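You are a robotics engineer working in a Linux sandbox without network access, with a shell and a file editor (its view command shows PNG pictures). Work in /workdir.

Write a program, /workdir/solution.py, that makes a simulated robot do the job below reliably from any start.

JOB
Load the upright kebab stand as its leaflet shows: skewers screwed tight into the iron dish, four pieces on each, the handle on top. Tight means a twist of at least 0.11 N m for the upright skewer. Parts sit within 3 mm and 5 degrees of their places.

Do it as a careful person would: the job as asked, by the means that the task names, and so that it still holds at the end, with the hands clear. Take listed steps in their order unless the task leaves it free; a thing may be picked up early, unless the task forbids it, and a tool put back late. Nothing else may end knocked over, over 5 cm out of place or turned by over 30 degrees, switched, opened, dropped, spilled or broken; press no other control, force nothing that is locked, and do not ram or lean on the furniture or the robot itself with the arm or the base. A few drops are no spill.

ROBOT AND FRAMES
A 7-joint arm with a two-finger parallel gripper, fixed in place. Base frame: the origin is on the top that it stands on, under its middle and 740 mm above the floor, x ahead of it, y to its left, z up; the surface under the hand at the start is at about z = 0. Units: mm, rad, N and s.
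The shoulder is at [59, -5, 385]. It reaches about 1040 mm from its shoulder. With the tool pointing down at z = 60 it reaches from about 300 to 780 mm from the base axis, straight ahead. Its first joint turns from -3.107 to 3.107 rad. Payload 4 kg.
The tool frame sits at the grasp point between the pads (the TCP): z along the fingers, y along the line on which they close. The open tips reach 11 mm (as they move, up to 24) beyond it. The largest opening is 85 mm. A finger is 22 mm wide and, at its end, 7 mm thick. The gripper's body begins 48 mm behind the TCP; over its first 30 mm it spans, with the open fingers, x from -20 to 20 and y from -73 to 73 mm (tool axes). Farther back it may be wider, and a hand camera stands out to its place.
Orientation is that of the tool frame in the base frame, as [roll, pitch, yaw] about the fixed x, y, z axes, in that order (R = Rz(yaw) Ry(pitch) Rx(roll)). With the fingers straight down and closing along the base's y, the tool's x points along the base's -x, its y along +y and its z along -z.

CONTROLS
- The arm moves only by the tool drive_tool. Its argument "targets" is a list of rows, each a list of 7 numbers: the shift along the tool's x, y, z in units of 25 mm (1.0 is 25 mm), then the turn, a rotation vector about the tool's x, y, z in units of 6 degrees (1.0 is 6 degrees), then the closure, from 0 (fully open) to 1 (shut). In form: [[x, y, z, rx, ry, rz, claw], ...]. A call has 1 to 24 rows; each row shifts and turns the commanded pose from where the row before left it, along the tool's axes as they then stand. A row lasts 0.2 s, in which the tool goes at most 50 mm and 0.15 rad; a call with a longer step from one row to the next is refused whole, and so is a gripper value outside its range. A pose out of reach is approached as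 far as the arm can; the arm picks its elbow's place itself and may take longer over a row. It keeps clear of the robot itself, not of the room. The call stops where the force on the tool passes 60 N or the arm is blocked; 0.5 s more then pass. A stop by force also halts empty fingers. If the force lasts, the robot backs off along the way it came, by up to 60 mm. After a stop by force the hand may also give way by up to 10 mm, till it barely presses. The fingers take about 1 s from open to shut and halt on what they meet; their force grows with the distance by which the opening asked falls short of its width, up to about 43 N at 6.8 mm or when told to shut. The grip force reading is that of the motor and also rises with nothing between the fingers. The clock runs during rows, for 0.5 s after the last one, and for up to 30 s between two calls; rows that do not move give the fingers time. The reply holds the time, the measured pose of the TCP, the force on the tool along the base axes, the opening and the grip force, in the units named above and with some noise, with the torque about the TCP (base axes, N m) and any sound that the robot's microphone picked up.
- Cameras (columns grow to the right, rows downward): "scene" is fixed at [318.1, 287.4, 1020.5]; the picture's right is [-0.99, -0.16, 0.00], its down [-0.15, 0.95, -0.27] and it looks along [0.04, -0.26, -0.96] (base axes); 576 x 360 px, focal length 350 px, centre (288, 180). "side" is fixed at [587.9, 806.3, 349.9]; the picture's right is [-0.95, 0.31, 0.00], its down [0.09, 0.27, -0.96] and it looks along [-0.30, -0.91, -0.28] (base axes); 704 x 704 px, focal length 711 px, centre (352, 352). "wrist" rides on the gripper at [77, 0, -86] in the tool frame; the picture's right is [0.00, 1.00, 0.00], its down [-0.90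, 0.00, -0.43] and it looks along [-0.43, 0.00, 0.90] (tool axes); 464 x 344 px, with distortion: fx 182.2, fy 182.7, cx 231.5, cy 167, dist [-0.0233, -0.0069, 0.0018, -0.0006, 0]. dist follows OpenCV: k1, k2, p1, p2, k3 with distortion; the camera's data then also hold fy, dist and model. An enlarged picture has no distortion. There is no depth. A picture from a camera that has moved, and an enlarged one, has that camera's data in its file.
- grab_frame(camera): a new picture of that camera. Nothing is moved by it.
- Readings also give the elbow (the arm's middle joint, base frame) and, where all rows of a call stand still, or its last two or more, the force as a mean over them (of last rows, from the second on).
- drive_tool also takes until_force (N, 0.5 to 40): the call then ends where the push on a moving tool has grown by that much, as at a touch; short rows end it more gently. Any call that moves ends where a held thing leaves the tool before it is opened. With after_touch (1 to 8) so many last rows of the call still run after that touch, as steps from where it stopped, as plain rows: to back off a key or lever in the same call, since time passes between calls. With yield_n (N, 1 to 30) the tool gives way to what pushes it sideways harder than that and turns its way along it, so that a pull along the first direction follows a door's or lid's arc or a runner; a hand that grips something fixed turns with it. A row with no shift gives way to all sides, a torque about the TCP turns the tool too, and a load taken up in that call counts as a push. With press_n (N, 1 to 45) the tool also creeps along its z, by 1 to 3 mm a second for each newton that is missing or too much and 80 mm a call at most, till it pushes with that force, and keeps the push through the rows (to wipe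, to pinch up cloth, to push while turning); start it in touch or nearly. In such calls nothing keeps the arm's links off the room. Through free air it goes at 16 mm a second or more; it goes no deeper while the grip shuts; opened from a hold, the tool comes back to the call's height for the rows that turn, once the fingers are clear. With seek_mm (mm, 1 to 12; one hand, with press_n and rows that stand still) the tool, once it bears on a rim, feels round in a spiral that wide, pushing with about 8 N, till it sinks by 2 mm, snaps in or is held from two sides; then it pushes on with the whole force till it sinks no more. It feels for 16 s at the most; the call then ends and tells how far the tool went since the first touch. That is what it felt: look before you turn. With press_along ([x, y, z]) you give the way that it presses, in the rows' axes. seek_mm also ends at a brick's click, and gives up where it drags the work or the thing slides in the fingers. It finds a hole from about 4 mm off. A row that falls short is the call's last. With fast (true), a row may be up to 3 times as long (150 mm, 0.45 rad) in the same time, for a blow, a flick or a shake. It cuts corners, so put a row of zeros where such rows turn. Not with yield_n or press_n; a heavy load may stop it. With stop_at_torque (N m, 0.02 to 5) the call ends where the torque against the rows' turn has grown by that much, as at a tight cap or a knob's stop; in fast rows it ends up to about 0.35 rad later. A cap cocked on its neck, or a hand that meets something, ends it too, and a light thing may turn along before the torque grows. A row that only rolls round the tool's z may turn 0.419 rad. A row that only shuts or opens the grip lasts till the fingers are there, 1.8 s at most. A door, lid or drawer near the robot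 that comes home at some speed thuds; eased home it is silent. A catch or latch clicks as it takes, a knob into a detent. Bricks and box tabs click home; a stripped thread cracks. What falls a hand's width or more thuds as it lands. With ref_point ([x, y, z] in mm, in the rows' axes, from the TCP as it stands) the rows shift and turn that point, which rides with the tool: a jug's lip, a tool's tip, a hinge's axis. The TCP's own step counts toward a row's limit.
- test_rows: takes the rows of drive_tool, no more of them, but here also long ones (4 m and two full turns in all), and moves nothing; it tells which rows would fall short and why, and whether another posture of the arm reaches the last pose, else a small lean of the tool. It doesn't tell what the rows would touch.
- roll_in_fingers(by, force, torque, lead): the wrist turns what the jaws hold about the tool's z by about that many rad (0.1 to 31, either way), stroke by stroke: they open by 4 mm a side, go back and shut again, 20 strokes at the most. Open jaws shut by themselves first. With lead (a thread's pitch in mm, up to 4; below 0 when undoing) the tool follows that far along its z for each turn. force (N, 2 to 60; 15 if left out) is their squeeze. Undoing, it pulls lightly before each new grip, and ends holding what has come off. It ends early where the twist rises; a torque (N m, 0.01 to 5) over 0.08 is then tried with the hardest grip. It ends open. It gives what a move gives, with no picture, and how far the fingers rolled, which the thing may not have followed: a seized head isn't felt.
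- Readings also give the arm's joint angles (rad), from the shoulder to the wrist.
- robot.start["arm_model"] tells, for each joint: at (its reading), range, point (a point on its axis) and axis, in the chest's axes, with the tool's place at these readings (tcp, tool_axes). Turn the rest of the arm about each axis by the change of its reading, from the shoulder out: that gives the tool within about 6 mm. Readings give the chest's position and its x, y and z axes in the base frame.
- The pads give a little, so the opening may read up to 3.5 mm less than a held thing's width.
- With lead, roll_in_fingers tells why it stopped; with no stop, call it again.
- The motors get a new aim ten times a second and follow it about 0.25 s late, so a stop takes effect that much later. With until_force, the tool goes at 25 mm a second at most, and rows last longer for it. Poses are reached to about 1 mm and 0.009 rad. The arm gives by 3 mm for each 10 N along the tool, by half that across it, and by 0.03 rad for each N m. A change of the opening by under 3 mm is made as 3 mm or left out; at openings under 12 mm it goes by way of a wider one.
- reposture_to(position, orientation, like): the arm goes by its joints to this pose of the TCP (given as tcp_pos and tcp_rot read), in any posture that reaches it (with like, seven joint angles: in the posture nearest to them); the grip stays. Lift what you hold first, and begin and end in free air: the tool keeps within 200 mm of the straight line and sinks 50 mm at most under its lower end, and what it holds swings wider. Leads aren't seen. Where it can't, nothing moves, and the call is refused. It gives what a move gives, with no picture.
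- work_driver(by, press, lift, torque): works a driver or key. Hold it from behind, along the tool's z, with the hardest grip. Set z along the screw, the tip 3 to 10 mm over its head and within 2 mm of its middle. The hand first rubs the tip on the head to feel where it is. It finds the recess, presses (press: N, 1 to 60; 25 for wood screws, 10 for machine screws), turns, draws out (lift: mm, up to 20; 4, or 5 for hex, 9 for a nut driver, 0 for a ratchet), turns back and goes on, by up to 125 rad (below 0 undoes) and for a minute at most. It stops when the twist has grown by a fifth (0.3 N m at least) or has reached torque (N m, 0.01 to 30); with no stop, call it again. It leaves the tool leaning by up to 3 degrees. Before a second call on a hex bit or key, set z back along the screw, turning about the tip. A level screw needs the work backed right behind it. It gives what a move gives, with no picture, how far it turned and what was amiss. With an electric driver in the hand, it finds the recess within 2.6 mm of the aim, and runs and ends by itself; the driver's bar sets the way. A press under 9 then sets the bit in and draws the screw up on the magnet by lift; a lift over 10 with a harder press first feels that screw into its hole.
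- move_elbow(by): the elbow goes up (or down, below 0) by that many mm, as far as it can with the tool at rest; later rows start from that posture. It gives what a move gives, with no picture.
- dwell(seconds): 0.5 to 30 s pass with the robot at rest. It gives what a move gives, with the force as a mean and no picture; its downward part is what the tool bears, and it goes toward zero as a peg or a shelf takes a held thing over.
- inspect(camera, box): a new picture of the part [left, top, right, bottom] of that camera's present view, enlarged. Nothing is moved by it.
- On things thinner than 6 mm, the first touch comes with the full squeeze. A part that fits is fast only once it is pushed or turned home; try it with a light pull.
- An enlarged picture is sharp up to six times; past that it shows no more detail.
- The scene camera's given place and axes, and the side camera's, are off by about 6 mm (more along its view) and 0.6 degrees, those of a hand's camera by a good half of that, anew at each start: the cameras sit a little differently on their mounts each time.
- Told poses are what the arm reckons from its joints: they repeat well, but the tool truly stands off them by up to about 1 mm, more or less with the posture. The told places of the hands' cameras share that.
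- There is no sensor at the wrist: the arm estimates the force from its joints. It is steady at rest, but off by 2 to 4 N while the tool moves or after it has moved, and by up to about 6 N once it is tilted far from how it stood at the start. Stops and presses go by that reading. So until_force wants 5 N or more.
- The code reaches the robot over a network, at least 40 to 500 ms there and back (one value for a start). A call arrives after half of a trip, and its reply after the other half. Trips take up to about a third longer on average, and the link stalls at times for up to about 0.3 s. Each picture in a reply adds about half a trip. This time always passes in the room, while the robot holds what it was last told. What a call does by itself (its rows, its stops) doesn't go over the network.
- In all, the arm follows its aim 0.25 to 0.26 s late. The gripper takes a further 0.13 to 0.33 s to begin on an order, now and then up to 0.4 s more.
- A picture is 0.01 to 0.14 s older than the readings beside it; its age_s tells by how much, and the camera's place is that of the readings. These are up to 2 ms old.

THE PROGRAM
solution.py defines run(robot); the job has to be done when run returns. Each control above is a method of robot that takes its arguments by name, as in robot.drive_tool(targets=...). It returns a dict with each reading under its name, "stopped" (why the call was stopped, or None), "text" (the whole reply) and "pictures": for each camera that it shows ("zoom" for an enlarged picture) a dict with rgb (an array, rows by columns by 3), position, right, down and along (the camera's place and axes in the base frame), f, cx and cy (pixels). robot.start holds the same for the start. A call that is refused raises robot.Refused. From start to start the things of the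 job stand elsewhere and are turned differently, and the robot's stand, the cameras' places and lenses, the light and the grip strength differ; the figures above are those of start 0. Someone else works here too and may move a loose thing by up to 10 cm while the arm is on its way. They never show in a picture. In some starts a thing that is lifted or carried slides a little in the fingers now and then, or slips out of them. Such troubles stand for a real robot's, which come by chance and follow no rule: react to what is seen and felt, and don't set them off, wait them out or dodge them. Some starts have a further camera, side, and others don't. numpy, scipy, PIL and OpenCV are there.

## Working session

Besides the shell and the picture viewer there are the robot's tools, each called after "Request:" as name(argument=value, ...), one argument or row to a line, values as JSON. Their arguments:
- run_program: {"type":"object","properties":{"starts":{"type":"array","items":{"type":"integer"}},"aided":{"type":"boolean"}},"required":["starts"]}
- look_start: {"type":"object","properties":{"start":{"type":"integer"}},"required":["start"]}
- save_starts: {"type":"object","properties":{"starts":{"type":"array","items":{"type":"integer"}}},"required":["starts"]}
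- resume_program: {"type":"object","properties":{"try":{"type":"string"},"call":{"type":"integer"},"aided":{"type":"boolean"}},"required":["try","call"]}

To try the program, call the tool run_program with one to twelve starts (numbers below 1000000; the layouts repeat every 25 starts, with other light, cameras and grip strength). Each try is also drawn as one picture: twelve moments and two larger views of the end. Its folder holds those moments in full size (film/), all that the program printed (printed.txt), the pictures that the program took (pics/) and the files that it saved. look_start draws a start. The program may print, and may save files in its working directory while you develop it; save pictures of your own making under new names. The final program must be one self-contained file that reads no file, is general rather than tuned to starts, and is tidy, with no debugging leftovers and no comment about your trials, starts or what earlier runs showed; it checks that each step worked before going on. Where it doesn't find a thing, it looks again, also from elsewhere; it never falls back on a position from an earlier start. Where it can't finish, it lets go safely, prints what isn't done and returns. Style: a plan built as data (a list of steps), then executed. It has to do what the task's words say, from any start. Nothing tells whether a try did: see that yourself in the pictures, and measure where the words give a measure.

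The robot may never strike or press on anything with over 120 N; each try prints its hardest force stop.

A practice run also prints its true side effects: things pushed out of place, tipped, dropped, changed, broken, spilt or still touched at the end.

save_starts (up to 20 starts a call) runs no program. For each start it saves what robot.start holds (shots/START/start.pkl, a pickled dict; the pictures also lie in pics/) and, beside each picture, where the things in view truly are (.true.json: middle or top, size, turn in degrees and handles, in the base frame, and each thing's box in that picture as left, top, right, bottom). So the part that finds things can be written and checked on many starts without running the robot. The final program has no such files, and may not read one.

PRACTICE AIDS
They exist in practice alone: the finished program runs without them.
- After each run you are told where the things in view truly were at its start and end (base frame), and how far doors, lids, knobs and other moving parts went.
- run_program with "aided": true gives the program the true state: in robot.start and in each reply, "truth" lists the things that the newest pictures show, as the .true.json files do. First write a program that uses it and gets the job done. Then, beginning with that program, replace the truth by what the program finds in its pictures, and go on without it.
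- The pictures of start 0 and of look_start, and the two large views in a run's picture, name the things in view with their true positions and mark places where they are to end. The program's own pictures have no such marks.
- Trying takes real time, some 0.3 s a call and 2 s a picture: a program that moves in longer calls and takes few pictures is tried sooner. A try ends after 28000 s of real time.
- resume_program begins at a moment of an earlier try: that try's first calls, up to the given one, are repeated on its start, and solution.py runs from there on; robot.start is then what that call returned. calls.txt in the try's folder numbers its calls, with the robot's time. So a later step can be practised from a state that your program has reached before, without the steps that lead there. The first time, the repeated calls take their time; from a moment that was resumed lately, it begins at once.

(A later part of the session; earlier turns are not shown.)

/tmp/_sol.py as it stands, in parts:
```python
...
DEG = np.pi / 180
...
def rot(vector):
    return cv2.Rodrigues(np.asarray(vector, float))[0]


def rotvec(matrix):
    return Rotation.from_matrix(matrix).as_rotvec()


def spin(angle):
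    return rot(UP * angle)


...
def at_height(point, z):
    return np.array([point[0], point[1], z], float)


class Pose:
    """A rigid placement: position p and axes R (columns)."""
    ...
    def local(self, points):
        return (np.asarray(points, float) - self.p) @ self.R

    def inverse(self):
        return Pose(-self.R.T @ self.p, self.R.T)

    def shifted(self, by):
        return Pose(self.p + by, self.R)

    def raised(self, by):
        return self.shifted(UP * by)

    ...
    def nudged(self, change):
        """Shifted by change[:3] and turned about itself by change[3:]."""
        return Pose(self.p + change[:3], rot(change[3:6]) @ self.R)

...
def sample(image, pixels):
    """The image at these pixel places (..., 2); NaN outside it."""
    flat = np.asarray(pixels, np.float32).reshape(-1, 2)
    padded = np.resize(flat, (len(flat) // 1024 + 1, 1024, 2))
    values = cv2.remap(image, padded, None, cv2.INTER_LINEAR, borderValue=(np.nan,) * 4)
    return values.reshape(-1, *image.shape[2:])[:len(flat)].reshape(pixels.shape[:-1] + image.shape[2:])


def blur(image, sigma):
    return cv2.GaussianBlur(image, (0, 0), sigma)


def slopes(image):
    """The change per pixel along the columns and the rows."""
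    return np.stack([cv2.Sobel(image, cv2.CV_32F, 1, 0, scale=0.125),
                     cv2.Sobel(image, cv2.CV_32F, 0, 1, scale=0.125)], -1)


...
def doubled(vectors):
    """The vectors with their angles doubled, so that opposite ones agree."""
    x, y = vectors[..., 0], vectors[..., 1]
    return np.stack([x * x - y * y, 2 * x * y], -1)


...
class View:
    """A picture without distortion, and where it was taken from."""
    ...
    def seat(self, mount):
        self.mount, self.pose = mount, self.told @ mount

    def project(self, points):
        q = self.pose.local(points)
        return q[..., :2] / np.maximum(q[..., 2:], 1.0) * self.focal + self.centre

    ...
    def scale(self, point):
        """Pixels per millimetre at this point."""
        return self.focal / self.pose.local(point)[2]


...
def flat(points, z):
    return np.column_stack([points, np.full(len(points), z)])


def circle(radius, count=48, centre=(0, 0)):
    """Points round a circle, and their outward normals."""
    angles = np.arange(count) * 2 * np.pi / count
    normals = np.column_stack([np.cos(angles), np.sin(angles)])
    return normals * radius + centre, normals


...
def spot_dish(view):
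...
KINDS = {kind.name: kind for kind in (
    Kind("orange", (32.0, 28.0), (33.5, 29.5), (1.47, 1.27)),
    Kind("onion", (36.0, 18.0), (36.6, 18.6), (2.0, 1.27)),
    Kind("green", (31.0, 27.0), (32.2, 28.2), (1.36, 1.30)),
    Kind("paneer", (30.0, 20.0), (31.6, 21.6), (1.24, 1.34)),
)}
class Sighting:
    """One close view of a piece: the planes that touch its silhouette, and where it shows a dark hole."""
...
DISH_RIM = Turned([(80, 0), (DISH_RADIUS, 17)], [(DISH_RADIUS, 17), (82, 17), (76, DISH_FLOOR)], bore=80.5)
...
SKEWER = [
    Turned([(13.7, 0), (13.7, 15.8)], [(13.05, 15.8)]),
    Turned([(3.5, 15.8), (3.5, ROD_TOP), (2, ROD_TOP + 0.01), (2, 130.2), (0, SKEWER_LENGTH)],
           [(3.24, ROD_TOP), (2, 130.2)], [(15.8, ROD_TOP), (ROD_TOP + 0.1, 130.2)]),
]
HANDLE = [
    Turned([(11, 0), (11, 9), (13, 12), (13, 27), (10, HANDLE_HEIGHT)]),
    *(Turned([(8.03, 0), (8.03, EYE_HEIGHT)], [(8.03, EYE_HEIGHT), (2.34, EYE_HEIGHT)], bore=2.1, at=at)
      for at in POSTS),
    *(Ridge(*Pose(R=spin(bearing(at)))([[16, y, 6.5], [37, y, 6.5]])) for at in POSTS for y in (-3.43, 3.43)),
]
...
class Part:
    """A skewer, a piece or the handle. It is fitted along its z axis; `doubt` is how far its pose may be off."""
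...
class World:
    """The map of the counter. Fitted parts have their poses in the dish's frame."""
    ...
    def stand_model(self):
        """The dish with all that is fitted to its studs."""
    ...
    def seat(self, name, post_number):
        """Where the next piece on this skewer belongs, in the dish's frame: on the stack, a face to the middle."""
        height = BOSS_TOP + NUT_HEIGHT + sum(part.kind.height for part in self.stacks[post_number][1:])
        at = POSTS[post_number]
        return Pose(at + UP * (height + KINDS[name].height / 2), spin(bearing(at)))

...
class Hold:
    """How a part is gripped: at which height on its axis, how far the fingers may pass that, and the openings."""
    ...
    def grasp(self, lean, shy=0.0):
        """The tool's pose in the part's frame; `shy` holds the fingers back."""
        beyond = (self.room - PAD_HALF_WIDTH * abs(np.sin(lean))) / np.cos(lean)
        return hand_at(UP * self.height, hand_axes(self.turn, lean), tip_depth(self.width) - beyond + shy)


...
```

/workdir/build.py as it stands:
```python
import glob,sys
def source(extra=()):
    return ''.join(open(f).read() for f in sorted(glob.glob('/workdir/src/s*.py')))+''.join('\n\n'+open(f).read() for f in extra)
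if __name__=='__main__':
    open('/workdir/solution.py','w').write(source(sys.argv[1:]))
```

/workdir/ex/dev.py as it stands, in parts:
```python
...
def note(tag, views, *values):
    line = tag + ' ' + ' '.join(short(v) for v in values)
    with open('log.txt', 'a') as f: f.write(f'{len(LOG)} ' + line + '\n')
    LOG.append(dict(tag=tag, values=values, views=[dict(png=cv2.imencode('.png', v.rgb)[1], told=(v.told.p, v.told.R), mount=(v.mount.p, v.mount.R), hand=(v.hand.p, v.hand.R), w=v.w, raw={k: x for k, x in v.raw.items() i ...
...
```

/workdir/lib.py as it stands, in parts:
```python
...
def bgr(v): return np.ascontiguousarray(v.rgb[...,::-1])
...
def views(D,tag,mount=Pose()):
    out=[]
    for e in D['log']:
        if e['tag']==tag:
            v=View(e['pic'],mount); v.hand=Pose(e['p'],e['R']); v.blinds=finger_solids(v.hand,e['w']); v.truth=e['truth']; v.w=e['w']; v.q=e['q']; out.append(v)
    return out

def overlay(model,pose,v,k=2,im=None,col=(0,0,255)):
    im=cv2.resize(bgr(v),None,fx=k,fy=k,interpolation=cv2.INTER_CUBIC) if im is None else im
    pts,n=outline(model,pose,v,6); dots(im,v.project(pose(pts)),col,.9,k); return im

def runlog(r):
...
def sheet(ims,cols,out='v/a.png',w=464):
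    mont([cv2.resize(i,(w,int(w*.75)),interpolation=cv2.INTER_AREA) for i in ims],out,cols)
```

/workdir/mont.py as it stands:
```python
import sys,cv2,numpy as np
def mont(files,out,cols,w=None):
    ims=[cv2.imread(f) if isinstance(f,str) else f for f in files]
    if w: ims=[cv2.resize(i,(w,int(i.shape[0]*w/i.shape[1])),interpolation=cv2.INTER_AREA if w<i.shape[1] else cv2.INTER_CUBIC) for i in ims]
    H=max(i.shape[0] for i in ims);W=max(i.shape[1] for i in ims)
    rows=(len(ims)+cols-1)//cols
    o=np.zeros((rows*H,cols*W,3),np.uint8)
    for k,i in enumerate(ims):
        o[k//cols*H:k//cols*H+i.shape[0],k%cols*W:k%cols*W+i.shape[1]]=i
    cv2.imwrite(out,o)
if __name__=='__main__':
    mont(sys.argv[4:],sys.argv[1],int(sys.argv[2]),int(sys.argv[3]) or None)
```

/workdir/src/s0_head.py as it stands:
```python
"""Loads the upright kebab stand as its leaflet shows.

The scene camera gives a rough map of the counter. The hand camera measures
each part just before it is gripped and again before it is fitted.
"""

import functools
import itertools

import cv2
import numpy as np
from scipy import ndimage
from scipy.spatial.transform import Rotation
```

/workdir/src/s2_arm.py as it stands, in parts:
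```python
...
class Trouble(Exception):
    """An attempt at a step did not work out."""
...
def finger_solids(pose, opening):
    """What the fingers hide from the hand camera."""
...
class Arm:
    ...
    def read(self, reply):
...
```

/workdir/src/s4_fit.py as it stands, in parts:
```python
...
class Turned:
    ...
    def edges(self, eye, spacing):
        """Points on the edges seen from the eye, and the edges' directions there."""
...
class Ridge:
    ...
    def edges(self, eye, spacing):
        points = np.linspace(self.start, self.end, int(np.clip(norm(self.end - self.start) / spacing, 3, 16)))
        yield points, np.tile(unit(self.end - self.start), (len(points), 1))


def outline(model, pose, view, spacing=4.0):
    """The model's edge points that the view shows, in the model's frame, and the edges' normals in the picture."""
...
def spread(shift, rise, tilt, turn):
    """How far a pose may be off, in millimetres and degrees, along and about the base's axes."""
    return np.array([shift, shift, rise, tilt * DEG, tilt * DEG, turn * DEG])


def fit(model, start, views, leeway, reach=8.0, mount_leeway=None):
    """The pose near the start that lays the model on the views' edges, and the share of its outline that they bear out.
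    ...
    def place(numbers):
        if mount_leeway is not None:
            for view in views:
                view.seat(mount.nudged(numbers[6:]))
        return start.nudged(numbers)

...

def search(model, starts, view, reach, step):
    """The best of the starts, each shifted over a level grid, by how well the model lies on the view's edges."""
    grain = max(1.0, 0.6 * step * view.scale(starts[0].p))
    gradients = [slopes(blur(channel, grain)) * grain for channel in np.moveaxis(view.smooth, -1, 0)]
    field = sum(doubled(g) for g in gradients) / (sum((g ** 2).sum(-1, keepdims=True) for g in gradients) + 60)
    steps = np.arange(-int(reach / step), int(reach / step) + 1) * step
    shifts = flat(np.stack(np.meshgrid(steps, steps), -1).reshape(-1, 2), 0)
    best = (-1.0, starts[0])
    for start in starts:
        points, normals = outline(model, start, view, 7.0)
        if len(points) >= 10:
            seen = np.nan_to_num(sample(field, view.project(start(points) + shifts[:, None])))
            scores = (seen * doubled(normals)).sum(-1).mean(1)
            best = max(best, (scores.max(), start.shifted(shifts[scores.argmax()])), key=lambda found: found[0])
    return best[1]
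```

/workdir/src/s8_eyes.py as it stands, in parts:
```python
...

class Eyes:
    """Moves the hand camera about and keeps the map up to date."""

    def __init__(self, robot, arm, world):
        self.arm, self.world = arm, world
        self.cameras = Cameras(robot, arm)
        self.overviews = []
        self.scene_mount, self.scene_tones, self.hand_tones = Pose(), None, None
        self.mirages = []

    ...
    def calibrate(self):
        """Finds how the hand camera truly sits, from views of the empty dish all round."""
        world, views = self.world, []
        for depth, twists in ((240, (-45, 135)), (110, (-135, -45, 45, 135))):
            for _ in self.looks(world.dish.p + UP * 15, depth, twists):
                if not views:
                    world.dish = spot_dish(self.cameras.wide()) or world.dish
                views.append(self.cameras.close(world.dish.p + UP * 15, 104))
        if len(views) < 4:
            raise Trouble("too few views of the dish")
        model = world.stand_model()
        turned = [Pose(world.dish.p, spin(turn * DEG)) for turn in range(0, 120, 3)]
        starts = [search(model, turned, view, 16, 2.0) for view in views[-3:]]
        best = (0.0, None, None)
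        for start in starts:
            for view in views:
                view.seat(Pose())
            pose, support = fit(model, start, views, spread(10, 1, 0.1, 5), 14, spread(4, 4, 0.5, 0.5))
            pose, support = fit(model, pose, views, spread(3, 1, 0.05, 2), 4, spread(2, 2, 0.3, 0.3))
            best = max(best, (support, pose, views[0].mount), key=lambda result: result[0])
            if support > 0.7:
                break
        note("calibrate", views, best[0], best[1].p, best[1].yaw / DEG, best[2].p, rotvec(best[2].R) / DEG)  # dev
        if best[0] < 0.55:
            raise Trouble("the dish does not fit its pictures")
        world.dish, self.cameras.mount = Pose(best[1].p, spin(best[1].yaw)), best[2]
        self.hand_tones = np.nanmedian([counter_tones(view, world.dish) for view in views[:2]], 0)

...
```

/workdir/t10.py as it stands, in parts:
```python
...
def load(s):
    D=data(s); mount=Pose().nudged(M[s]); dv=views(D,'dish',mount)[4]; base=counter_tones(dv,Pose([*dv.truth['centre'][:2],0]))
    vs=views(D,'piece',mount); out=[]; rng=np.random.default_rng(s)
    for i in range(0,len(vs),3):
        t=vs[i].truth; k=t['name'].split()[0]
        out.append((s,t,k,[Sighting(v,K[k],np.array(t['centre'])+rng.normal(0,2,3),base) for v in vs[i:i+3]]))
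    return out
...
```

View /workdir/v/a.png

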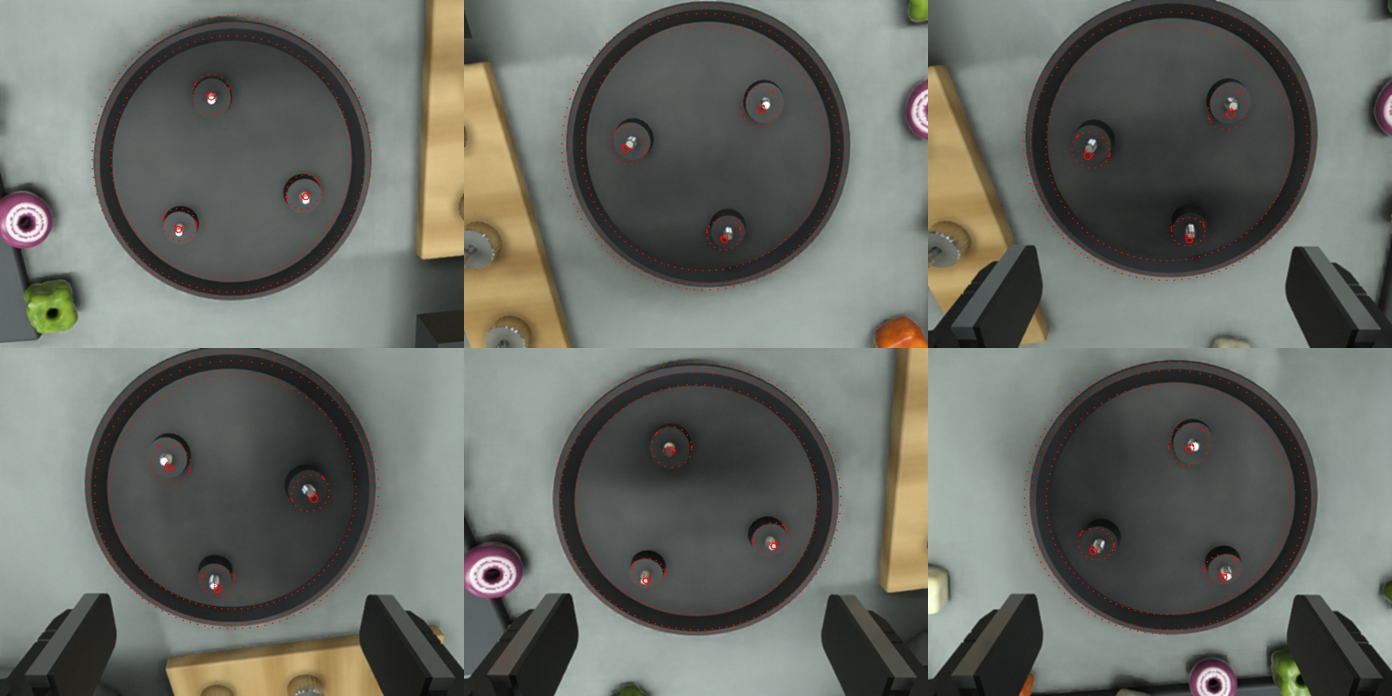

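```bash
cd /workdir && python - <<'E'
s=open('src/s4_fit.py').read()
a=s.index('def search(')
s=s[:a]+'''def level_grid(reach, step):
    steps = np.arange(-int(reach / step), int(reach / step) + 1) * step
    return flat(np.stack(np.meshgrid(steps, steps), -1).reshape(-1, 2), 0)


def search(model, starts, view, reach, step, plane=np.eye(3)):
    """The best of the starts, each shifted over a grid in the plane's x and y, by how it lies on the view's edges."""
    grain = max(1.0, 0.6 * step * view.scale(starts[0].p))
    gradients = [slopes(blur(channel, grain)) * grain for channel in np.moveaxis(view.smooth, -1, 0)]
    field = sum(doubled(g) for g in gradients) / (sum((g ** 2).sum(-1, keepdims=True) for g in gradients) + 60)
    shifts = level_grid(reach, step) @ plane.T
    best = (-1.0, starts[0])
    for start in starts:
        points, normals = outline(model, start, view, 7.0)
        if len(points) >= 10:
            seen = np.nan_to_num(sample(field, view.project(start(points) + shifts[:, None])))
            scores = (seen * doubled(normals)).sum(-1).mean(1)
            best = max(best, (scores.max(), start.shifted(shifts[scores.argmax()])), key=lambda found: found[0])
    return best[1]


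def reconcile(views, places):
    """Seats the views so that they agree on a place on the counter that each shows a little off; gives that place."""
    marks = flat(circle(80, 4)[0], 15)
    seen = [view.project(place + marks) for view, place in zip(views, places)]
    mount, leeway = views[0].mount, spread(4, 4, 0.5, 0.5)

    def misses(numbers):
        for view in views:
            view.seat(mount.nudged(numbers[2:] * leeway))
        return np.concatenate([numbers[2:], *((view.project(at_height(numbers, 0) + marks) - pixels).ravel() / 2
                                              for view, pixels in zip(views, seen))])

    best = optimize.least_squares(misses, [*places[-1][:2], *np.zeros(6)], loss="soft_l1").x
    misses(best)
    return at_height(best, 0)
'''
open('src/s4_fit.py','w').write(s)
s=open('src/s0_head.py').read()
s=s.replace('from scipy import ndimage','from scipy import ndimage, optimize')
open('src/s0_head.py','w').write(s)
s=open('src/s8_eyes.py').read()
a=s.index('        model = world.stand_model()\n        turned = [Pose(world.dish.p, spin(turn * DEG)) for turn in range(0, 120, 3)]'); b=s.index('        self.hand_tones = np.nanmedian')
s=s[:a]+'''        pose, support = calibrated(views, world.dish, world.stand_model())
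        note("calibrate", views, support, pose.p, pose.yaw / DEG, views[0].mount.p, rotvec(views[0].mount.R) / DEG)  # dev
        if support < 0.55:
            raise Trouble("the dish does not fit its pictures")
        world.dish, self.cameras.mount = Pose(pose.p, spin(pose.yaw)), views[0].mount
'''+s[b:]
s=s.replace('''class Eyes:
''','''def calibrated(views, rough, model):
    """Fits the views' mount and the empty dish together; gives the dish's pose and its support."""
    heights = [rough.raised(z) for z in range(-10, 11, 2)]
    middle = reconcile(views, [search([DISH_RIM], heights, view, 18, 1.5).p for view in views])
    turned = [Pose(middle, spin(turn * DEG)) for turn in range(0, 120, 3)]
    pose = max((fit(model, search(model, turned, view, 0, 1.5), views, spread(1, 0.5, 0.05, 3), 4)
                for view in views[-3:]), key=lambda result: result[1])[0]
    return fit(model, pose, views, spread(3, 1, 0.05, 2), 4, spread(2, 2, 0.3, 0.3))


class Eyes:
''')
open('src/s8_eyes.py','w').write(s)
E
cat > t16.py <<'E'
from lib import *
from multiprocessing import Pool
def one(d):
    raw=pickle.load(open(d+'/log.pkl','rb')); es=[e for e in raw['log'] if e['tag']=='calibrate']
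    if not es: return ''
    e=es[0]; out=d[5:]+' old %.2f %s'%(e['values'][0],e['values'][3]); rng=np.random.default_rng(1)
    for k in range(4):
        err=Pose().nudged(rng.normal(size=6)*spread(3,4,.4,.4)*(k>0))
        vs=[]
        for x in e['views']:
            v=View({**x['raw'],'rgb':cv2.imdecode(x['png'],1)},Pose(),Pose(*x['told'])@err); v.blinds=finger_solids(Pose(*x['hand']),x['w']); vs.append(v)
        t=time.time(); rough=spot_dish(vs[0]) or Pose(at_height(e['values'][1]+rng.normal(size=3)*4,0))
        pose,sup=calibrated(vs,rough,World().stand_model())
        out+=' | %.2f'%sup+(' %s %s %.1fs'%(pose.p-e['values'][1],vs[0].mount.p,time.time()-t) if k==0 else '')
    return out
if __name__=='__main__':
    for o in Pool(os.cpu_count()).map(one,[d for d in sorted(glob.glob('runs/02[01]_start*')) if os.path.exists(d+'/log.pkl')]): print(o)
E
nproc; OMP_NUM_THREADS=1 python t16.py
```

```text
2
020_start0 old 0.89 [-2.22  1.59  3.09] | 0.89 [-0.    0.    0.16] [-2.16  1.67  2.95] 7.2s | 0.89 | 0.89 | 0.89
020_start1 old 0.85 [2.71 2.63 9.41] | 0.85 [-0.   -0.   -0.04] [2.64 2.6  9.45] 7.1s | 0.85 | 0.85 | 0.85
020_start16 old 0.90 [-0.25  0.54  6.4 ] | 0.90 [ 0.01 -0.02  0.07] [-0.13  0.57  6.35] 7.1s | 0.90 | 0.90 | 0.90
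020_start2 old 0.90 [ 0.75  0.64 -7.53] | 0.90 [-0.   -0.    1.04] [ 0.72  1.05 -8.47] 6.8s | 0.90 | 0.91 | 0.90
021_start201 old 0.87 [ 0.78  0.35 -1.89] | 0.87 [-0.01  0.02 -0.37] [ 1.15  0.16 -1.54] 6.9s | 0.87 | 0.87 | 0.87
021_start203 old 0.89 [ 0.43 -1.45 -0.58] | 0.89 [-0.    0.01 -0.58] [ 0.21 -1.72 -0.06] 6.6s | 0.89 | 0.89 | 0.89
021_start204 old 0.88 [-1.72 -0.71  3.94] | 0.88 [-0.01  0.01  0.17] [-1.47 -0.65  3.78] 6.9s | 0.88 | 0.88 | 0.88
021_start205 old 0.43 [-0.28  2.83  3.95] | 0.87 [1.43 2.04 0.01] [-1.8   4.9   4.95] 6.5s | 0.87 | 0.87 | 0.87
021_start206 old 0.90 [3.62 3.57 9.04] | 0.90 [-0.05  0.03 -0.57] [2.69 3.27 9.54] 6.9s | 0.90 | 0.90 | 0.90
021_start208 old 0.85 [-0.66 -0.28 -0.37] | 0.84 [ 0.04 -0.01 -0.02] [ 0.5  -0.28 -0.35] 6.8s | 0.83 | 0.84 | 0.84
021_start210 old 0.90 [-0.82 -2.25  1.5 ] | 0.90 [ 0.   0.  -0.6] [-1.39 -2.51  2.05] 6.9s | 0.90 | 0.90 | 0.90
021_start211 old 0.82 [ 2.44 -0.14  2.57] | 0.82 [ 0.01 -0.   -0.7 ] [ 2.1  -0.49  3.2 ] 6.6s | 0.82 | 0.82 | 0.82
021_start212 old 0.89 [-0.53  0.53 -3.13] | 0.89 [ 0.   -0.02  0.76] [-0.92  0.86 -3.82] 6.7s | 0.89 | 0.89 | 0.89
021_start213 old 0.82 [2.22 0.42 1.59] | 0.82 [-0.02  0.01 -0.31] [3.21 0.32 1.88] 6.5s | 0.82 | 0.82 | 0.82

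021_start222 old 0.83 [-0.51  0.12  3.95] | 0.82 [ 0.01  0.05 -0.44] [ 0.35 -0.11  4.36] 6.8s | 0.82 | 0.83 | 0.82
```

```bash
cd /workdir && sed -i "s/for k in range(4)/for k in range(2)/; s/out+=' | %.2f'%sup+.*/out+=' | %.2f z %.2f (old %.2f) %s'%(sup,pose.p[2],e['values'][1][2],vs[0].mount.p)/" t16.py && sed -i 's/return fit(model, pose, views, spread(3, 1, 0.05, 2), 4, spread(2, 2, 0.3, 0.3))/return fit(model, Pose(at_height(pose.p, 0), spin(pose.yaw)), views, spread(3, 0.5, 0.05, 2), 4, spread(3, 3, 0.4, 0.4))/' src/s8_eyes.py && OMP_NUM_THREADS=1 python t16.py | cut -c1-150; grep -h "^[0-9]* stud \[" runs/021_start*/log.txt | awk '{print $(NF-3), $(NF-4)}' | head -0
```

```text
020_start0 old 0.89 [-2.22  1.59  3.09] | 0.89 z 0.03 (old 0.23) [-2.19  1.5   3.28] | 0.89 z -0.01 (old 0.23) [-0.52 -0.27  1.85]
020_start1 old 0.85 [2.71 2.63 9.41] | 0.85 z -0.03 (old 0.21) [2.69 2.52 9.62] | 0.85 z -0.04 (old 0.21) [4.52 0.79 8.18]
020_start16 old 0.90 [-0.25  0.54  6.4 ] | 0.90 z 0.14 (old 0.22) [-0.22  0.51  6.49] | 0.90 z 0.21 (old 0.22) [ 1.51 -1.2   4.97]
020_start2 old 0.90 [ 0.75  0.64 -7.53] | 0.90 z 0.02 (old -0.35) [ 0.74  0.78 -7.86] | 0.90 z 0.02 (old -0.35) [ 2.42 -0.97 -9.31]
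021_start201 old 0.87 [ 0.78  0.35 -1.89] | 0.87 z 0.02 (old 0.22) [ 1.    0.25 -1.71] | 0.87 z 0.04 (old 0.22) [ 2.64 -1.47 -3.17]
021_start203 old 0.89 [ 0.43 -1.45 -0.58] | 0.89 z 0.01 (old 0.21) [ 0.27 -1.55 -0.4 ] | 0.89 z 0.03 (old 0.21) [ 2.06 -3.29 -1.86]
021_start204 old 0.88 [-1.72 -0.71  3.94] | 0.88 z -0.02 (old 0.09) [-1.57 -0.77  4.04] | 0.88 z -0.03 (old 0.09) [ 0.12 -2.51  2.6 ]
021_start205 old 0.43 [-0.28  2.83  3.95] | 0.87 z 0.01 (old 0.17) [-1.85  4.83  5.1 ] | 0.87 z 0.01 (old 0.17) [-0.07  3.09  3.64]
021_start206 old 0.90 [3.62 3.57 9.04] | 0.90 z 0.02 (old 0.60) [3.01 3.28 9.56] | 0.90 z 0.05 (old 0.60) [4.77 1.57 8.07]
021_start208 old 0.85 [-0.66 -0.28 -0.37] | 0.84 z -0.02 (old -0.10) [ 0.13 -0.24 -0.44] | 0.84 z -0.01 (old -0.10) [ 1.99 -1.97 -1.9 ]
021_start210 old 0.90 [-0.82 -2.25  1.5 ] | 0.90 z -0.04 (old 0.02) [-1.2  -2.27  1.56] | 0.90 z -0.01 (old 0.02) [ 0.53 -4.    0.08]
021_start211 old 0.82 [ 2.44 -0.14  2.57] | 0.82 z -0.01 (old 0.23) [ 2.21 -0.27  2.79] | 0.82 z 0.03 (old 0.23) [ 3.95 -1.98  1.29]
021_start212 old 0.89 [-0.53  0.53 -3.13] | 0.89 z -0.00 (old -0.35) [-0.78  0.68 -3.44] | 0.89 z -0.02 (old -0.35) [ 0.91 -1.09 -4.88]
021_start213 old 0.82 [2.22 0.42 1.59] | 0.82 z -0.05 (old -0.20) [2.89 0.51 1.46] | 0.82 z -0.04 (old -0.20) [ 4.65 -1.25 -0.  ]

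021_start222 old 0.83 [-0.51  0.12  3.95] | 0.83 z 0.01 (old 0.38) [ 0.09 -0.06  4.29] | 0.82 z 0.01 (old 0.38) [ 1.92 -1.8   2.85]
```

```bash
cd /workdir && python - <<'E'
s=open('src/s8_eyes.py').read()
s=s.replace('''class Eyes:
''','''def in_fingers(name, pose, tool, view):
    """The pose and support of a skewer or handle that was gripped at this pose and may have slid or swung since."""
    model, slides = (SKEWER, range(0, 49, 6)) if name == "skewer" else (HANDLE, (0, 6))
    starts = [pose.raised(-slide).turned(rot(tool.R[:, 1] * angle * DEG), tool.p + tool.axis * 8)
              for slide in slides for angle in range(-60, 61, 3)]
    near = spread(0.7, 0.5, 0.4, 0.01) if name == "skewer" else spread(1.5, 1.5, 2, 2)
    kept = fit(model, pose, [view], near, 8)
    moved = fit(model, search(model, starts, view, 5, 1.0, tool.R[:, [0, 2, 1]]), [view], spread(1.5, 2, 1.5, 1), 5)
    return moved if moved[1] > kept[1] + 0.1 else kept


class Eyes:
''')
open('src/s8_eyes.py','w').write(s)
E
cat > t17.py <<'E'
from lib import *
from multiprocessing import Pool
def one(d):
    raw=pickle.load(open(d+'/log.pkl','rb')); out=[]
    for e in raw['log']:
        if e['tag'] in('held skewer','held handle'):
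            x=e['views'][0]; name=e['tag'][5:]
            v=View({**x['raw'],'rgb':cv2.imdecode(x['png'],1)},Pose(*x['mount']),Pose(*x['told'])); tool=Pose(*x['hand']); v.blinds=finger_solids(tool,x['w'])
            lean=np.arcsin(-tool.R[2,0]); 
            g=Hold(Part(name,Pose()),0).grasp(lean); pose=tool@g.inverse(); pose=Pose(pose.p,spin(pose.yaw))
            model=SKEWER if name=='skewer' else HANDLE
            if name=='handle': pose=Pose(pose.p,spin(Pose(*raw['world']['dish']).yaw))
            t=time.time()
            slides = range(0, 49, 6) if name == "skewer" else (0, 6)
            starts = [pose.raised(-slide).turned(rot(tool.R[:, 1] * angle * DEG), tool.p + tool.axis * 8) for slide in slides for angle in range(-60, 61, 3)]
            s0=search(model, starts, v, 5, 1.0, tool.R[:, [0, 2, 1]])
            m=fit(model,s0,[v],spread(1.5,2,1.5,1),5)
            print(d[5:],name,'lean %.0f old %.2f | moved %.2f'%(lean/DEG,e['values'][0],m[1]),pose.local(m[0].p).round(1),'tilt %.1f'%(m[0].tilt/DEG),'%.1fs'%(time.time()-t),flush=True)
            if e['values'][0]<0.5: cv2.imwrite('v/h_%s_%d.png'%(d[-3:],len(out)),overlay(model,m[0],v)); out.append(1)
if __name__=='__main__':
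    Pool(2).map(one,[d for d in sorted(glob.glob('runs/021_start*')) if os.path.exists(d+'/log.pkl')])
E
OMP_NUM_THREADS=1 python t17.py | sort | cut -c5-
```

```text
start201 handle lean -30 old 0.73 | moved 0.73 [0.3 0.  0.6] tilt 0.6 0.6s
start201 skewer lean -0 old 0.27 | moved 0.60 [-131.3    1.2   21.6] tilt 59.9 1.4s
start201 skewer lean -0 old 0.72 | moved 0.41 [-120.2    1.1   13. ] tilt 51.1 1.5s
start201 skewer lean -0 old 0.80 | moved 0.41 [-120.     1.6   13.1] tilt 51.0 1.5s
start201 skewer lean 0 old 0.71 | moved 0.37 [-126.2    0.8   25.7] tilt 57.1 1.5s
start203 skewer lean 0 old 0.77 | moved 0.75 [-1.   0.  -0.1] tilt 0.4 1.5s
start203 skewer lean 18 old 0.81 | moved 0.81 [ 0.2 -0.3  1.1] tilt 0.3 1.4s
start203 skewer lean 6 old 0.77 | moved 0.75 [ 0.2  0.  -0.7] tilt 0.3 1.4s
start204 handle lean -0 old 0.90 | moved 0.90 [0.3 0.1 1. ] tilt 0.4 0.6s
start204 skewer lean -0 old 0.72 | moved 0.49 [-121.3   -0.7   32.3] tilt 57.2 1.5s
start204 skewer lean -0 old 0.83 | moved 0.47 [-121.1   -0.9   32.2] tilt 57.1 1.5s
start204 skewer lean 12 old 0.88 | moved 0.80 [-0.5  0.3 -2.2] tilt 1.6 1.4s
start206 skewer lean -12 old 0.71 | moved 0.42 [-40.6  -0.  -32.7] tilt 14.9 1.4s
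start206 skewer lean -6 old 0.79 | moved 0.78 [-0.2  0.4 -0.2] tilt 0.3 1.5s
start206 skewer lean 1 old 0.61 | moved 0.22 [-119.9   -0.1   24.5] tilt 59.5 1.5s
start208 handle lean 0 old 0.75 | moved 0.74 [ 0.8 -0.4  0.1] tilt 0.2 0.6s
start208 handle lean 18 old 0.26 | moved 0.66 [-3.1 -0.5  0.2] tilt 11.1 0.6s
start208 skewer lean -0 old 0.77 | moved 0.56 [-117.7    0.6   14.4] tilt 51.6 1.5s
start208 skewer lean 0 old 0.85 | moved 0.51 [-131.     0.8   22.1] tilt 60.0 1.5s
start208 skewer lean 12 old 0.89 | moved 0.88 [-0.6  0.6  0.8] tilt 0.5 1.4s
start210 handle lean 12 old 0.82 | moved 0.64 [-0.7 -0.8 -1. ] tilt 2.8 0.6s
start210 skewer lean 0 old 0.70 | moved 0.49 [-121.2    1.1   33.8] tilt 60.3 1.4s
start210 skewer lean 12 old 0.81 | moved 0.83 [-0.3 -0.1 -0.3] tilt 1.4 1.4s
start210 skewer lean 12 old 0.88 | moved 0.83 [-0.2 -0.1 -1. ] tilt 1.4 1.4s
start211 handle lean -0 old 0.77 | moved 0.77 [ 0.5 -0.6 -0.3] tilt 0.4 0.6s
start211 skewer lean -0 old 0.79 | moved 0.55 [-121.6   -0.6   18.4] tilt 53.3 1.5s
start211 skewer lean 0 old 0.74 | moved 0.74 [-0.4 -0.2  1.7] tilt 0.2 1.5s
start211 skewer lean 6 old 0.82 | moved 0.50 [-128.4   -0.5   34.8] tilt 59.6 1.4s
start212 handle lean 18 old 0.84 | moved 0.67 [-1.5 -0.8 -0.3] tilt 2.9 0.6s
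start212 skewer lean -0 old 0.78 | moved 0.72 [ 0.2  0.1 -2.6] tilt 1.7 1.5s
start212 skewer lean -0 old 0.81 | moved 0.53 [-110.1    1.5   11.6] tilt 48.4 1.5s
start212 skewer lean 0 old 0.45 | moved 0.93 [  0.8   0.  -17.5] tilt 0.8 1.5s
start212 skewer lean 0 old 0.83 | moved 0.82 [-0.7  0.2 -0.5] tilt 0.1 1.5s
start212 skewer lean 18 old 0.37 | moved 0.65 [  7.1  -0.3 -20.3] tilt 6.2 1.4s
start213 handle lean 6 old 0.77 | moved 0.19 [-16.3  -0.6   8.8] tilt 50.5 0.6s
start213 skewer lean 0 old 0.67 | moved 0.60 [-130.3   -0.3   20.3] tilt 57.2 1.5s
start213 skewer lean 0 old 0.74 | moved 0.37 [-121.1    0.6   15.1] tilt 56.9 1.5s
start213 skewer lean 6 old 0.66 | moved 0.49 [-115.8    0.9   37.8] tilt 60.1 1.4s
start222 handle lean -30 old 0.76 | moved 0.76 [-0.1 -0.2  0.6] tilt 0.1 0.6s
start222 handle lean -30 old 0.77 | moved 0.37 [-1.8  1.2  6.1] tilt 5.9 0.6s
start222 skewer lean -0 old 0.73 | moved 0.69 [-0.1 -0.   1.6] tilt 0.2 1.5s
start222 skewer lean -0 old 0.74 | moved 0.56 [-132.4    1.8   22.7] tilt 60.2 1.5s
start222 skewer lean 0 old 0.58 | moved 0.54 [-121.5   -1.1   21.3] tilt 53.6 1.5s
```

```bash
cd /workdir && python - <<'E'
s=open('src/s8_eyes.py').read()
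a=s.index('def in_fingers'); b=s.index('class Eyes')
s=s[:a]+'''def in_fingers(name, pose, tool, view):
    """The pose and support of a skewer or handle that was gripped at this pose and may have slid or swung since."""
    model, slides, swings = (SKEWER, 48, 24) if name == "skewer" else (HANDLE, 6, 60)
    kept = fit(model, pose, [view], spread(0.7, 0.5, 0.4, 0.01) if name == "skewer" else spread(1.5, 1.5, 2, 2), 8)
    note("kept", [], kept[1])  # dev
    starts = [pose.raised(-slide).turned(rot(tool.R[:, 1] * angle * DEG), tool.p + tool.axis * 8)
              for angle in range(-swings, swings + 1, 3) for slide in range(0, slides + 1, 6)]
    starts = [search(model, list(group), view, 5, 1.0, tool.R[:, [0, 2, 1]]) for group in np.array_split(starts, 17)]
    moved = max((fit(model, start, [view], spread(2, 3, 2, 1), 5) for start in starts), key=lambda result: result[1])
    return moved if moved[1] > kept[1] + 0.1 else kept


'''+s[b:]
open('src/s8_eyes.py','w').write(s)
s=open('src/s4_fit.py').read()
s=s.replace("scores = (seen * doubled(normals)).sum(-1).mean(1)","scores = (seen * doubled(normals)).sum((1, 2)) / (len(points) + 20)")
open('src/s4_fit.py','w').write(s)
s=open('t17.py').read()
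a=s.index('            slides = range'); b=s.index("            print(d[5:]")
s=s[:a]+"            K=[]; globals()['note']=lambda t,v,k:K.append(k); m=in_fingers(name,pose,tool,v); m2=MOVED[0]\n"+s[b:]
s=s.replace("'%.1fs'%(time.time()-t),","'kept %.2f'%K[0],'| %.2f'%m2[1],pose.local(m2[0].p).round(1),'%.1f'%(m2[0].tilt/DEG),")
s=s.replace("def one(d)","import inspect\nMOVED=[0]\nexec(inspect.getsource(in_fingers).replace('    return moved if','    MOVED[0]=moved\\n    return moved if'))\ndef one(d)")
open('t17.py','w').write(s)
E
OMP_NUM_THREADS=1 python t17.py | sort | cut -c10-
```

```text
201 handle lean -30 old 0.73 | moved 0.73 [0.3 0.  0.4] tilt 0.3 kept 0.73 | 0.75 [0.3 0.  0.5] 0.5
201 skewer lean -0 old 0.27 | moved 0.56 [  0.8   0.2 -25.2] tilt 0.2 kept 0.32 | 0.56 [  0.8   0.2 -25.2] 0.2
201 skewer lean -0 old 0.72 | moved 0.70 [-0.7  0.   0.2] tilt 0.4 kept 0.70 | 0.66 [1.7 0.1 4. ] 3.2
201 skewer lean -0 old 0.80 | moved 0.80 [-0.8  0.2  0.2] tilt 0.2 kept 0.80 | 0.80 [-1.1  0.2 -0.2] 0.2
201 skewer lean 0 old 0.71 | moved 0.72 [-0.7  0.   0.1] tilt 0.1 kept 0.72 | 0.75 [2.8 0.1 5.6] 4.3
203 skewer lean 0 old 0.77 | moved 0.68 [-0.5  0.1 -0. ] tilt 0.2 kept 0.68 | 0.72 [-0.9  0.   0.2] 0.6
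203 skewer lean 18 old 0.81 | moved 0.80 [-0.2 -0.2  0.4] tilt 0.2 kept 0.80 | 0.81 [ 0.2 -0.3  1.2] 0.4
203 skewer lean 6 old 0.77 | moved 0.76 [ 0.3 -0.  -0.1] tilt 0.0 kept 0.76 | 0.78 [ 0.3  0.  -0.6] 0.2
204 handle lean -0 old 0.90 | moved 0.90 [0.2 0.1 1. ] tilt 0.3 kept 0.90 | 0.90 [0.3 0.1 1. ] 0.4
204 skewer lean -0 old 0.72 | moved 0.69 [-0.4 -0.1  0.3] tilt 0.3 kept 0.69 | 0.70 [-0.2 -0.2  1. ] 0.2
204 skewer lean -0 old 0.83 | moved 0.84 [-0.1  0.1  0.4] tilt 0.6 kept 0.84 | 0.87 [0.3 0.1 1.4] 0.4
204 skewer lean 12 old 0.88 | moved 0.89 [-0.   0.3  0.1] tilt 0.1 kept 0.89 | 0.88 [-0.1  0.3 -0.1] 0.2
206 skewer lean -12 old 0.71 | moved 0.72 [-1.2  0.6 -0.1] tilt 0.2 kept 0.72 | 0.71 [-1.2  0.6  0.1] 0.3
206 skewer lean -6 old 0.79 | moved 0.80 [-0.2  0.3 -0.1] tilt 0.2 kept 0.80 | 0.80 [-0.3  0.4 -0.7] 0.2
206 skewer lean 1 old 0.61 | moved 0.64 [1.8 0.3 4.9] tilt 3.1 kept 0.54 | 0.64 [1.8 0.3 4.9] 3.1
208 handle lean 0 old 0.75 | moved 0.74 [ 0.8 -0.4  0.1] tilt 0.2 kept 0.74 | 0.75 [ 0.8 -0.4  0.1] 0.2
208 handle lean 18 old 0.26 | moved 0.69 [-2.9 -0.6  0.4] tilt 10.5 kept 0.27 | 0.69 [-2.9 -0.6  0.4] 10.5
208 skewer lean -0 old 0.77 | moved 0.77 [0.4 0.2 0. ] tilt 0.3 kept 0.77 | 0.75 [4.3 0.1 5.4] 5.8
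208 skewer lean 0 old 0.85 | moved 0.83 [-0.1  0.3  0.2] tilt 0.2 kept 0.83 | 0.82 [3.5 0.3 5.3] 5.0
208 skewer lean 12 old 0.89 | moved 0.88 [-0.7  0.6  0.2] tilt 0.2 kept 0.88 | 0.88 [-0.7  0.6  0.8] 0.5
210 handle lean 12 old 0.82 | moved 0.83 [-0.9 -1.1 -0.1] tilt 0.1 kept 0.83 | 0.84 [-0.9 -1.1 -0.1] 0.1
210 skewer lean 0 old 0.70 | moved 0.69 [-0.5  0.1 -0.2] tilt 0.3 kept 0.69 | 0.70 [-1.   0.1 -1.4] 0.1
210 skewer lean 12 old 0.81 | moved 0.76 [-0.4 -0.   0.4] tilt 0.4 kept 0.76 | 0.84 [-0.2 -0.1  0.3] 1.0
210 skewer lean 12 old 0.88 | moved 0.85 [-0.1 -0.1  0.3] tilt 0.2 kept 0.85 | 0.90 [-0.1 -0.1 -0.1] 0.8
211 handle lean -0 old 0.77 | moved 0.77 [ 0.5 -0.6 -0.3] tilt 0.4 kept 0.77 | 0.77 [ 0.5 -0.6 -0.3] 0.5
211 skewer lean -0 old 0.79 | moved 0.78 [-0.5  0.1  0.1] tilt 0.2 kept 0.78 | 0.78 [-0.5  0.   0.5] 0.2
211 skewer lean 0 old 0.74 | moved 0.75 [-0.7 -0.1  0.4] tilt 0.4 kept 0.75 | 0.75 [-0.5 -0.2  1.6] 0.2
211 skewer lean 6 old 0.82 | moved 0.83 [-0.5  0.1  0.1] tilt 0.2 kept 0.83 | 0.83 [3.6 0.1 5.6] 4.9
212 handle lean 18 old 0.84 | moved 0.84 [-0.6 -0.3 -0. ] tilt 0.2 kept 0.84 | 0.71 [-1.3 -0.7 -0.4] 2.6
212 skewer lean -0 old 0.78 | moved 0.75 [0.4 0.  0.2] tilt 0.4 kept 0.75 | 0.76 [ 0.3  0.1 -1.3] 1.1
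212 skewer lean -0 old 0.81 | moved 0.85 [ 0.7  0.1 -0.5] tilt 0.3 kept 0.85 | 0.89 [ 0.1  0.1 -2.7] 0.6
212 skewer lean 0 old 0.45 | moved 0.94 [  0.6   0.  -18. ] tilt 0.7 kept 0.42 | 0.94 [  0.6   0.  -18. ] 0.7
212 skewer lean 0 old 0.83 | moved 0.82 [-0.5  0.1 -0. ] tilt 0.1 kept 0.82 | 0.83 [-0.7  0.2 -0.5] 0.1
212 skewer lean 18 old 0.37 | moved 0.69 [  1.   -0.1 -28.5] tilt 0.5 kept 0.36 | 0.69 [  1.   -0.1 -28.5] 0.5
213 handle lean 6 old 0.77 | moved 0.77 [-0.4 -0.3 -2. ] tilt 0.6 kept 0.77 | 0.78 [-0.4 -0.3 -2. ] 0.5
213 skewer lean 0 old 0.67 | moved 0.68 [-0.5  0.1 -0.1] tilt 0.3 kept 0.68 | 0.68 [-0.9  0.1 -0.7] 0.2
213 skewer lean 0 old 0.74 | moved 0.66 [ 0.3  0.4 -0. ] tilt 0.1 kept 0.66 | 0.71 [-0.1  0.5  0.5] 2.3
213 skewer lean 6 old 0.66 | moved 0.62 [-1.1  0.5  0.4] tilt 0.2 kept 0.62 | 0.69 [-0.   0.5  1.8] 1.7
222 handle lean -30 old 0.76 | moved 0.76 [-0.1 -0.2  0.6] tilt 0.1 kept 0.76 | 0.77 [-0.1 -0.2  0.6] 0.2
222 handle lean -30 old 0.77 | moved 0.76 [-0.2 -0.1  0.7] tilt 0.7 kept 0.76 | 0.63 [ 0.4 -1.  -2.2] 7.3
222 skewer lean -0 old 0.73 | moved 0.75 [-0.5  0.   0.3] tilt 0.4 kept 0.75 | 0.74 [ 3.  -0.   5.5] 4.9
222 skewer lean -0 old 0.74 | moved 0.71 [-0.3  0.2  0.3] tilt 0.3 kept 0.71 | 0.69 [-0.   0.1  1.2] 0.2
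222 skewer lean 0 old 0.58 | moved 0.61 [-0.8 -0.1  0.3] tilt 0.3 kept 0.61 | 0.62 [-0.4 -0.   1.9] 0.3
```

```bash
cd /workdir && python - <<'E'
s=open('src/s8_eyes.py').read()
a=s.index('def in_fingers'); b=s.index('class Eyes')
s=s[:a]+s[b:]
open('src/s8_eyes.py','w').write(s)
s=open('src/s4_fit.py').read()
s=s.replace("step, plane=np.eye(3)):","step):").replace("level_grid(reach, step) @ plane.T","level_grid(reach, step)").replace("each shifted over a grid in the plane's x and y, by how it lies on the view's edges","each shifted over a level grid, by how well the model lies on the view's edges")
open('src/s4_fit.py','w').write(s)
E
grep -h "^[0-9]* piece" runs/02[01]_start*/log.txt | awk '{k=$3; for(i=1;i<=NF;i++) if($i ~ /\]$/){m=$(i+1);break}; if(m>0.55) print}' | cut -c1-100
cat > t18.py <<'E'
from lib import *
L=runlog('021_start213'); ims=[]
for i in (578,610):
    e=L['log'][i]; p=e['values'][4]
    for v in e['views']:
        s=Sighting(v,KINDS['paneer'],p,L['tones']); im=bgr(v); cv2.polylines(im,[s.hull],True,(0,0,255)); ims.append(im)
sheet(ims,3,w=400)
E
python t18.py
```

```text
136 piece green [1045, 1078, 1250] 0.60 0.00 [618.24 171.9   17.27] 91.44
190 piece paneer [1043, 1358, 1002] 0.70 0.92 [295.87 235.71   9.72] 3.00
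354 piece orange [1140, 1178, 1046] 0.56 0.92 [489.86 569.71  15.05] 2.12
392 piece orange [0] inf 0.00 None None
585 piece green [880, 916, 903] 1.11 0.99 [177.21 568.35  24.19] 10.30
613 piece paneer [835, 796, 1066] 0.69 0.87 [418.33 606.95   9.5 ] 5.41
548 piece paneer [1179, 843, 895] 1.09 0.99 [ 532.19 -163.8    19.35] 5.36
328 piece orange [0] inf 0.00 None None
331 piece orange [1022, 1170, 1157] 0.58 0.81 [125.85 314.73  15.23] 4.24
849 piece green [615, 718, 613] 1.48 0.00 [414.5  372.69  23.57] 91.06
351 piece orange [0] inf 0.00 None None
578 piece paneer [1163, 1230, 1017] 0.87 0.78 [447.25 480.11  10.9 ] 3.35
606 piece paneer [1147, 1210, 1025] 0.81 0.77 [447.25 480.08  10.57] 2.12
610 piece paneer [995, 1065, 1235] 0.59 0.88 [123.55 309.95   9.26] 3.35
635 piece paneer [1013, 1206, 1184] 0.89 0.84 [447.11 480.    10.96] 3.00
640 piece paneer [1170, 1183, 1011] 0.78 0.80 [447.19 480.1   10.85] 3.35
516 piece paneer [1321, 958, 960] 1.15 0.99 [380.   420.84  18.99] 12.09
```

View /workdir/v/a.png

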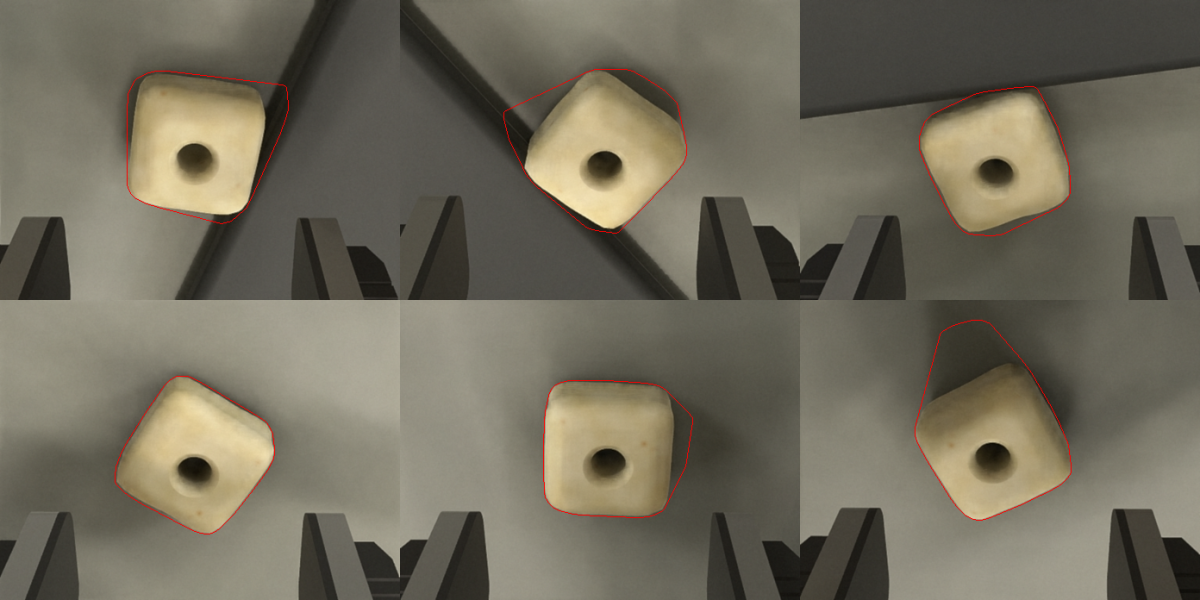

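```bash
cd /workdir && sed -i "s/^src=inspect.getsource(Sighting)/src=open('src\/s6_piece.py').read(); src=src[src.index('class Sighting'):src.index('@functools')]/" t18.py && OMP_NUM_THREADS=1 python t18.py
```

```text
46 mean [0.31 0.22 0.13 0.16] max [1.2  0.74 0.84 0.84]
020_start2 190 [0.71 0.24 0.13 0.21] [3. 1. 3. 3.] [1006.  988.  964.  947.]
021_start203 613 [0.68 0.74 0.84 0.84] [5. 4. 1. 3.] [782. 782. 736. 664.]
021_start204 548 [0.51 0.45 0.12 0.16] [2. 2. 3. 3.] [1050. 1035. 1016. 1004.]
021_start210 583 [0.56 0.09 0.07 0.12] [3. 4. 4. 4.] [999. 993. 969. 954.]
021_start213 578 [0.87 0.74 0.32 0.21] [3. 3. 3. 3.] [1017. 1007.  968.  954.]
021_start213 606 [0.81 0.65 0.28 0.22] [2. 2. 2. 2.] [1024. 1010.  968.  951.]
021_start213 610 [0.63 0.43 0.09 0.13] [3. 3. 2. 2.] [1013. 1007.  980.  962.]
021_start213 635 [0.89 0.65 0.29 0.21] [3. 3. 2. 2.] [1008.  995.  964.  948.]
021_start213 640 [0.79 0.62 0.29 0.18] [3. 3. 3. 3.] [1006.  995.  966.  949.]
021_start222 516 [1.2  0.71 0.14 0.16] [5. 5. 3. 3.] [1118. 1105. 1012.  993.]
021_start222 566 [0.56 0.47 0.07 0.07] [3. 3. 3. 3.] [1027. 1019.  990.  978.]
```

```bash
cd /workdir && cat > t19.py <<'E'
from t18 import *
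L=runlog('021_start203'); ims=[]
for i in (613,):
    e=L['log'][i]; p=e['values'][4]
    for v in e['views']:
        s=V['b'](v,KINDS['paneer'],p,L['tones']); im=bgr(v); cv2.polylines(im,[s.hull],True,(0,0,255)); ims.append(im)
    for v in e['views']:
        r=v.tones-L['tones']; ims.append(cv2.applyColorMap(np.clip(r[...,2]*500+128,0,255).astype(np.uint8),cv2.COLORMAP_JET))
sheet(ims,3,w=400)
E
python t19.py
```

```text
(no output)
```

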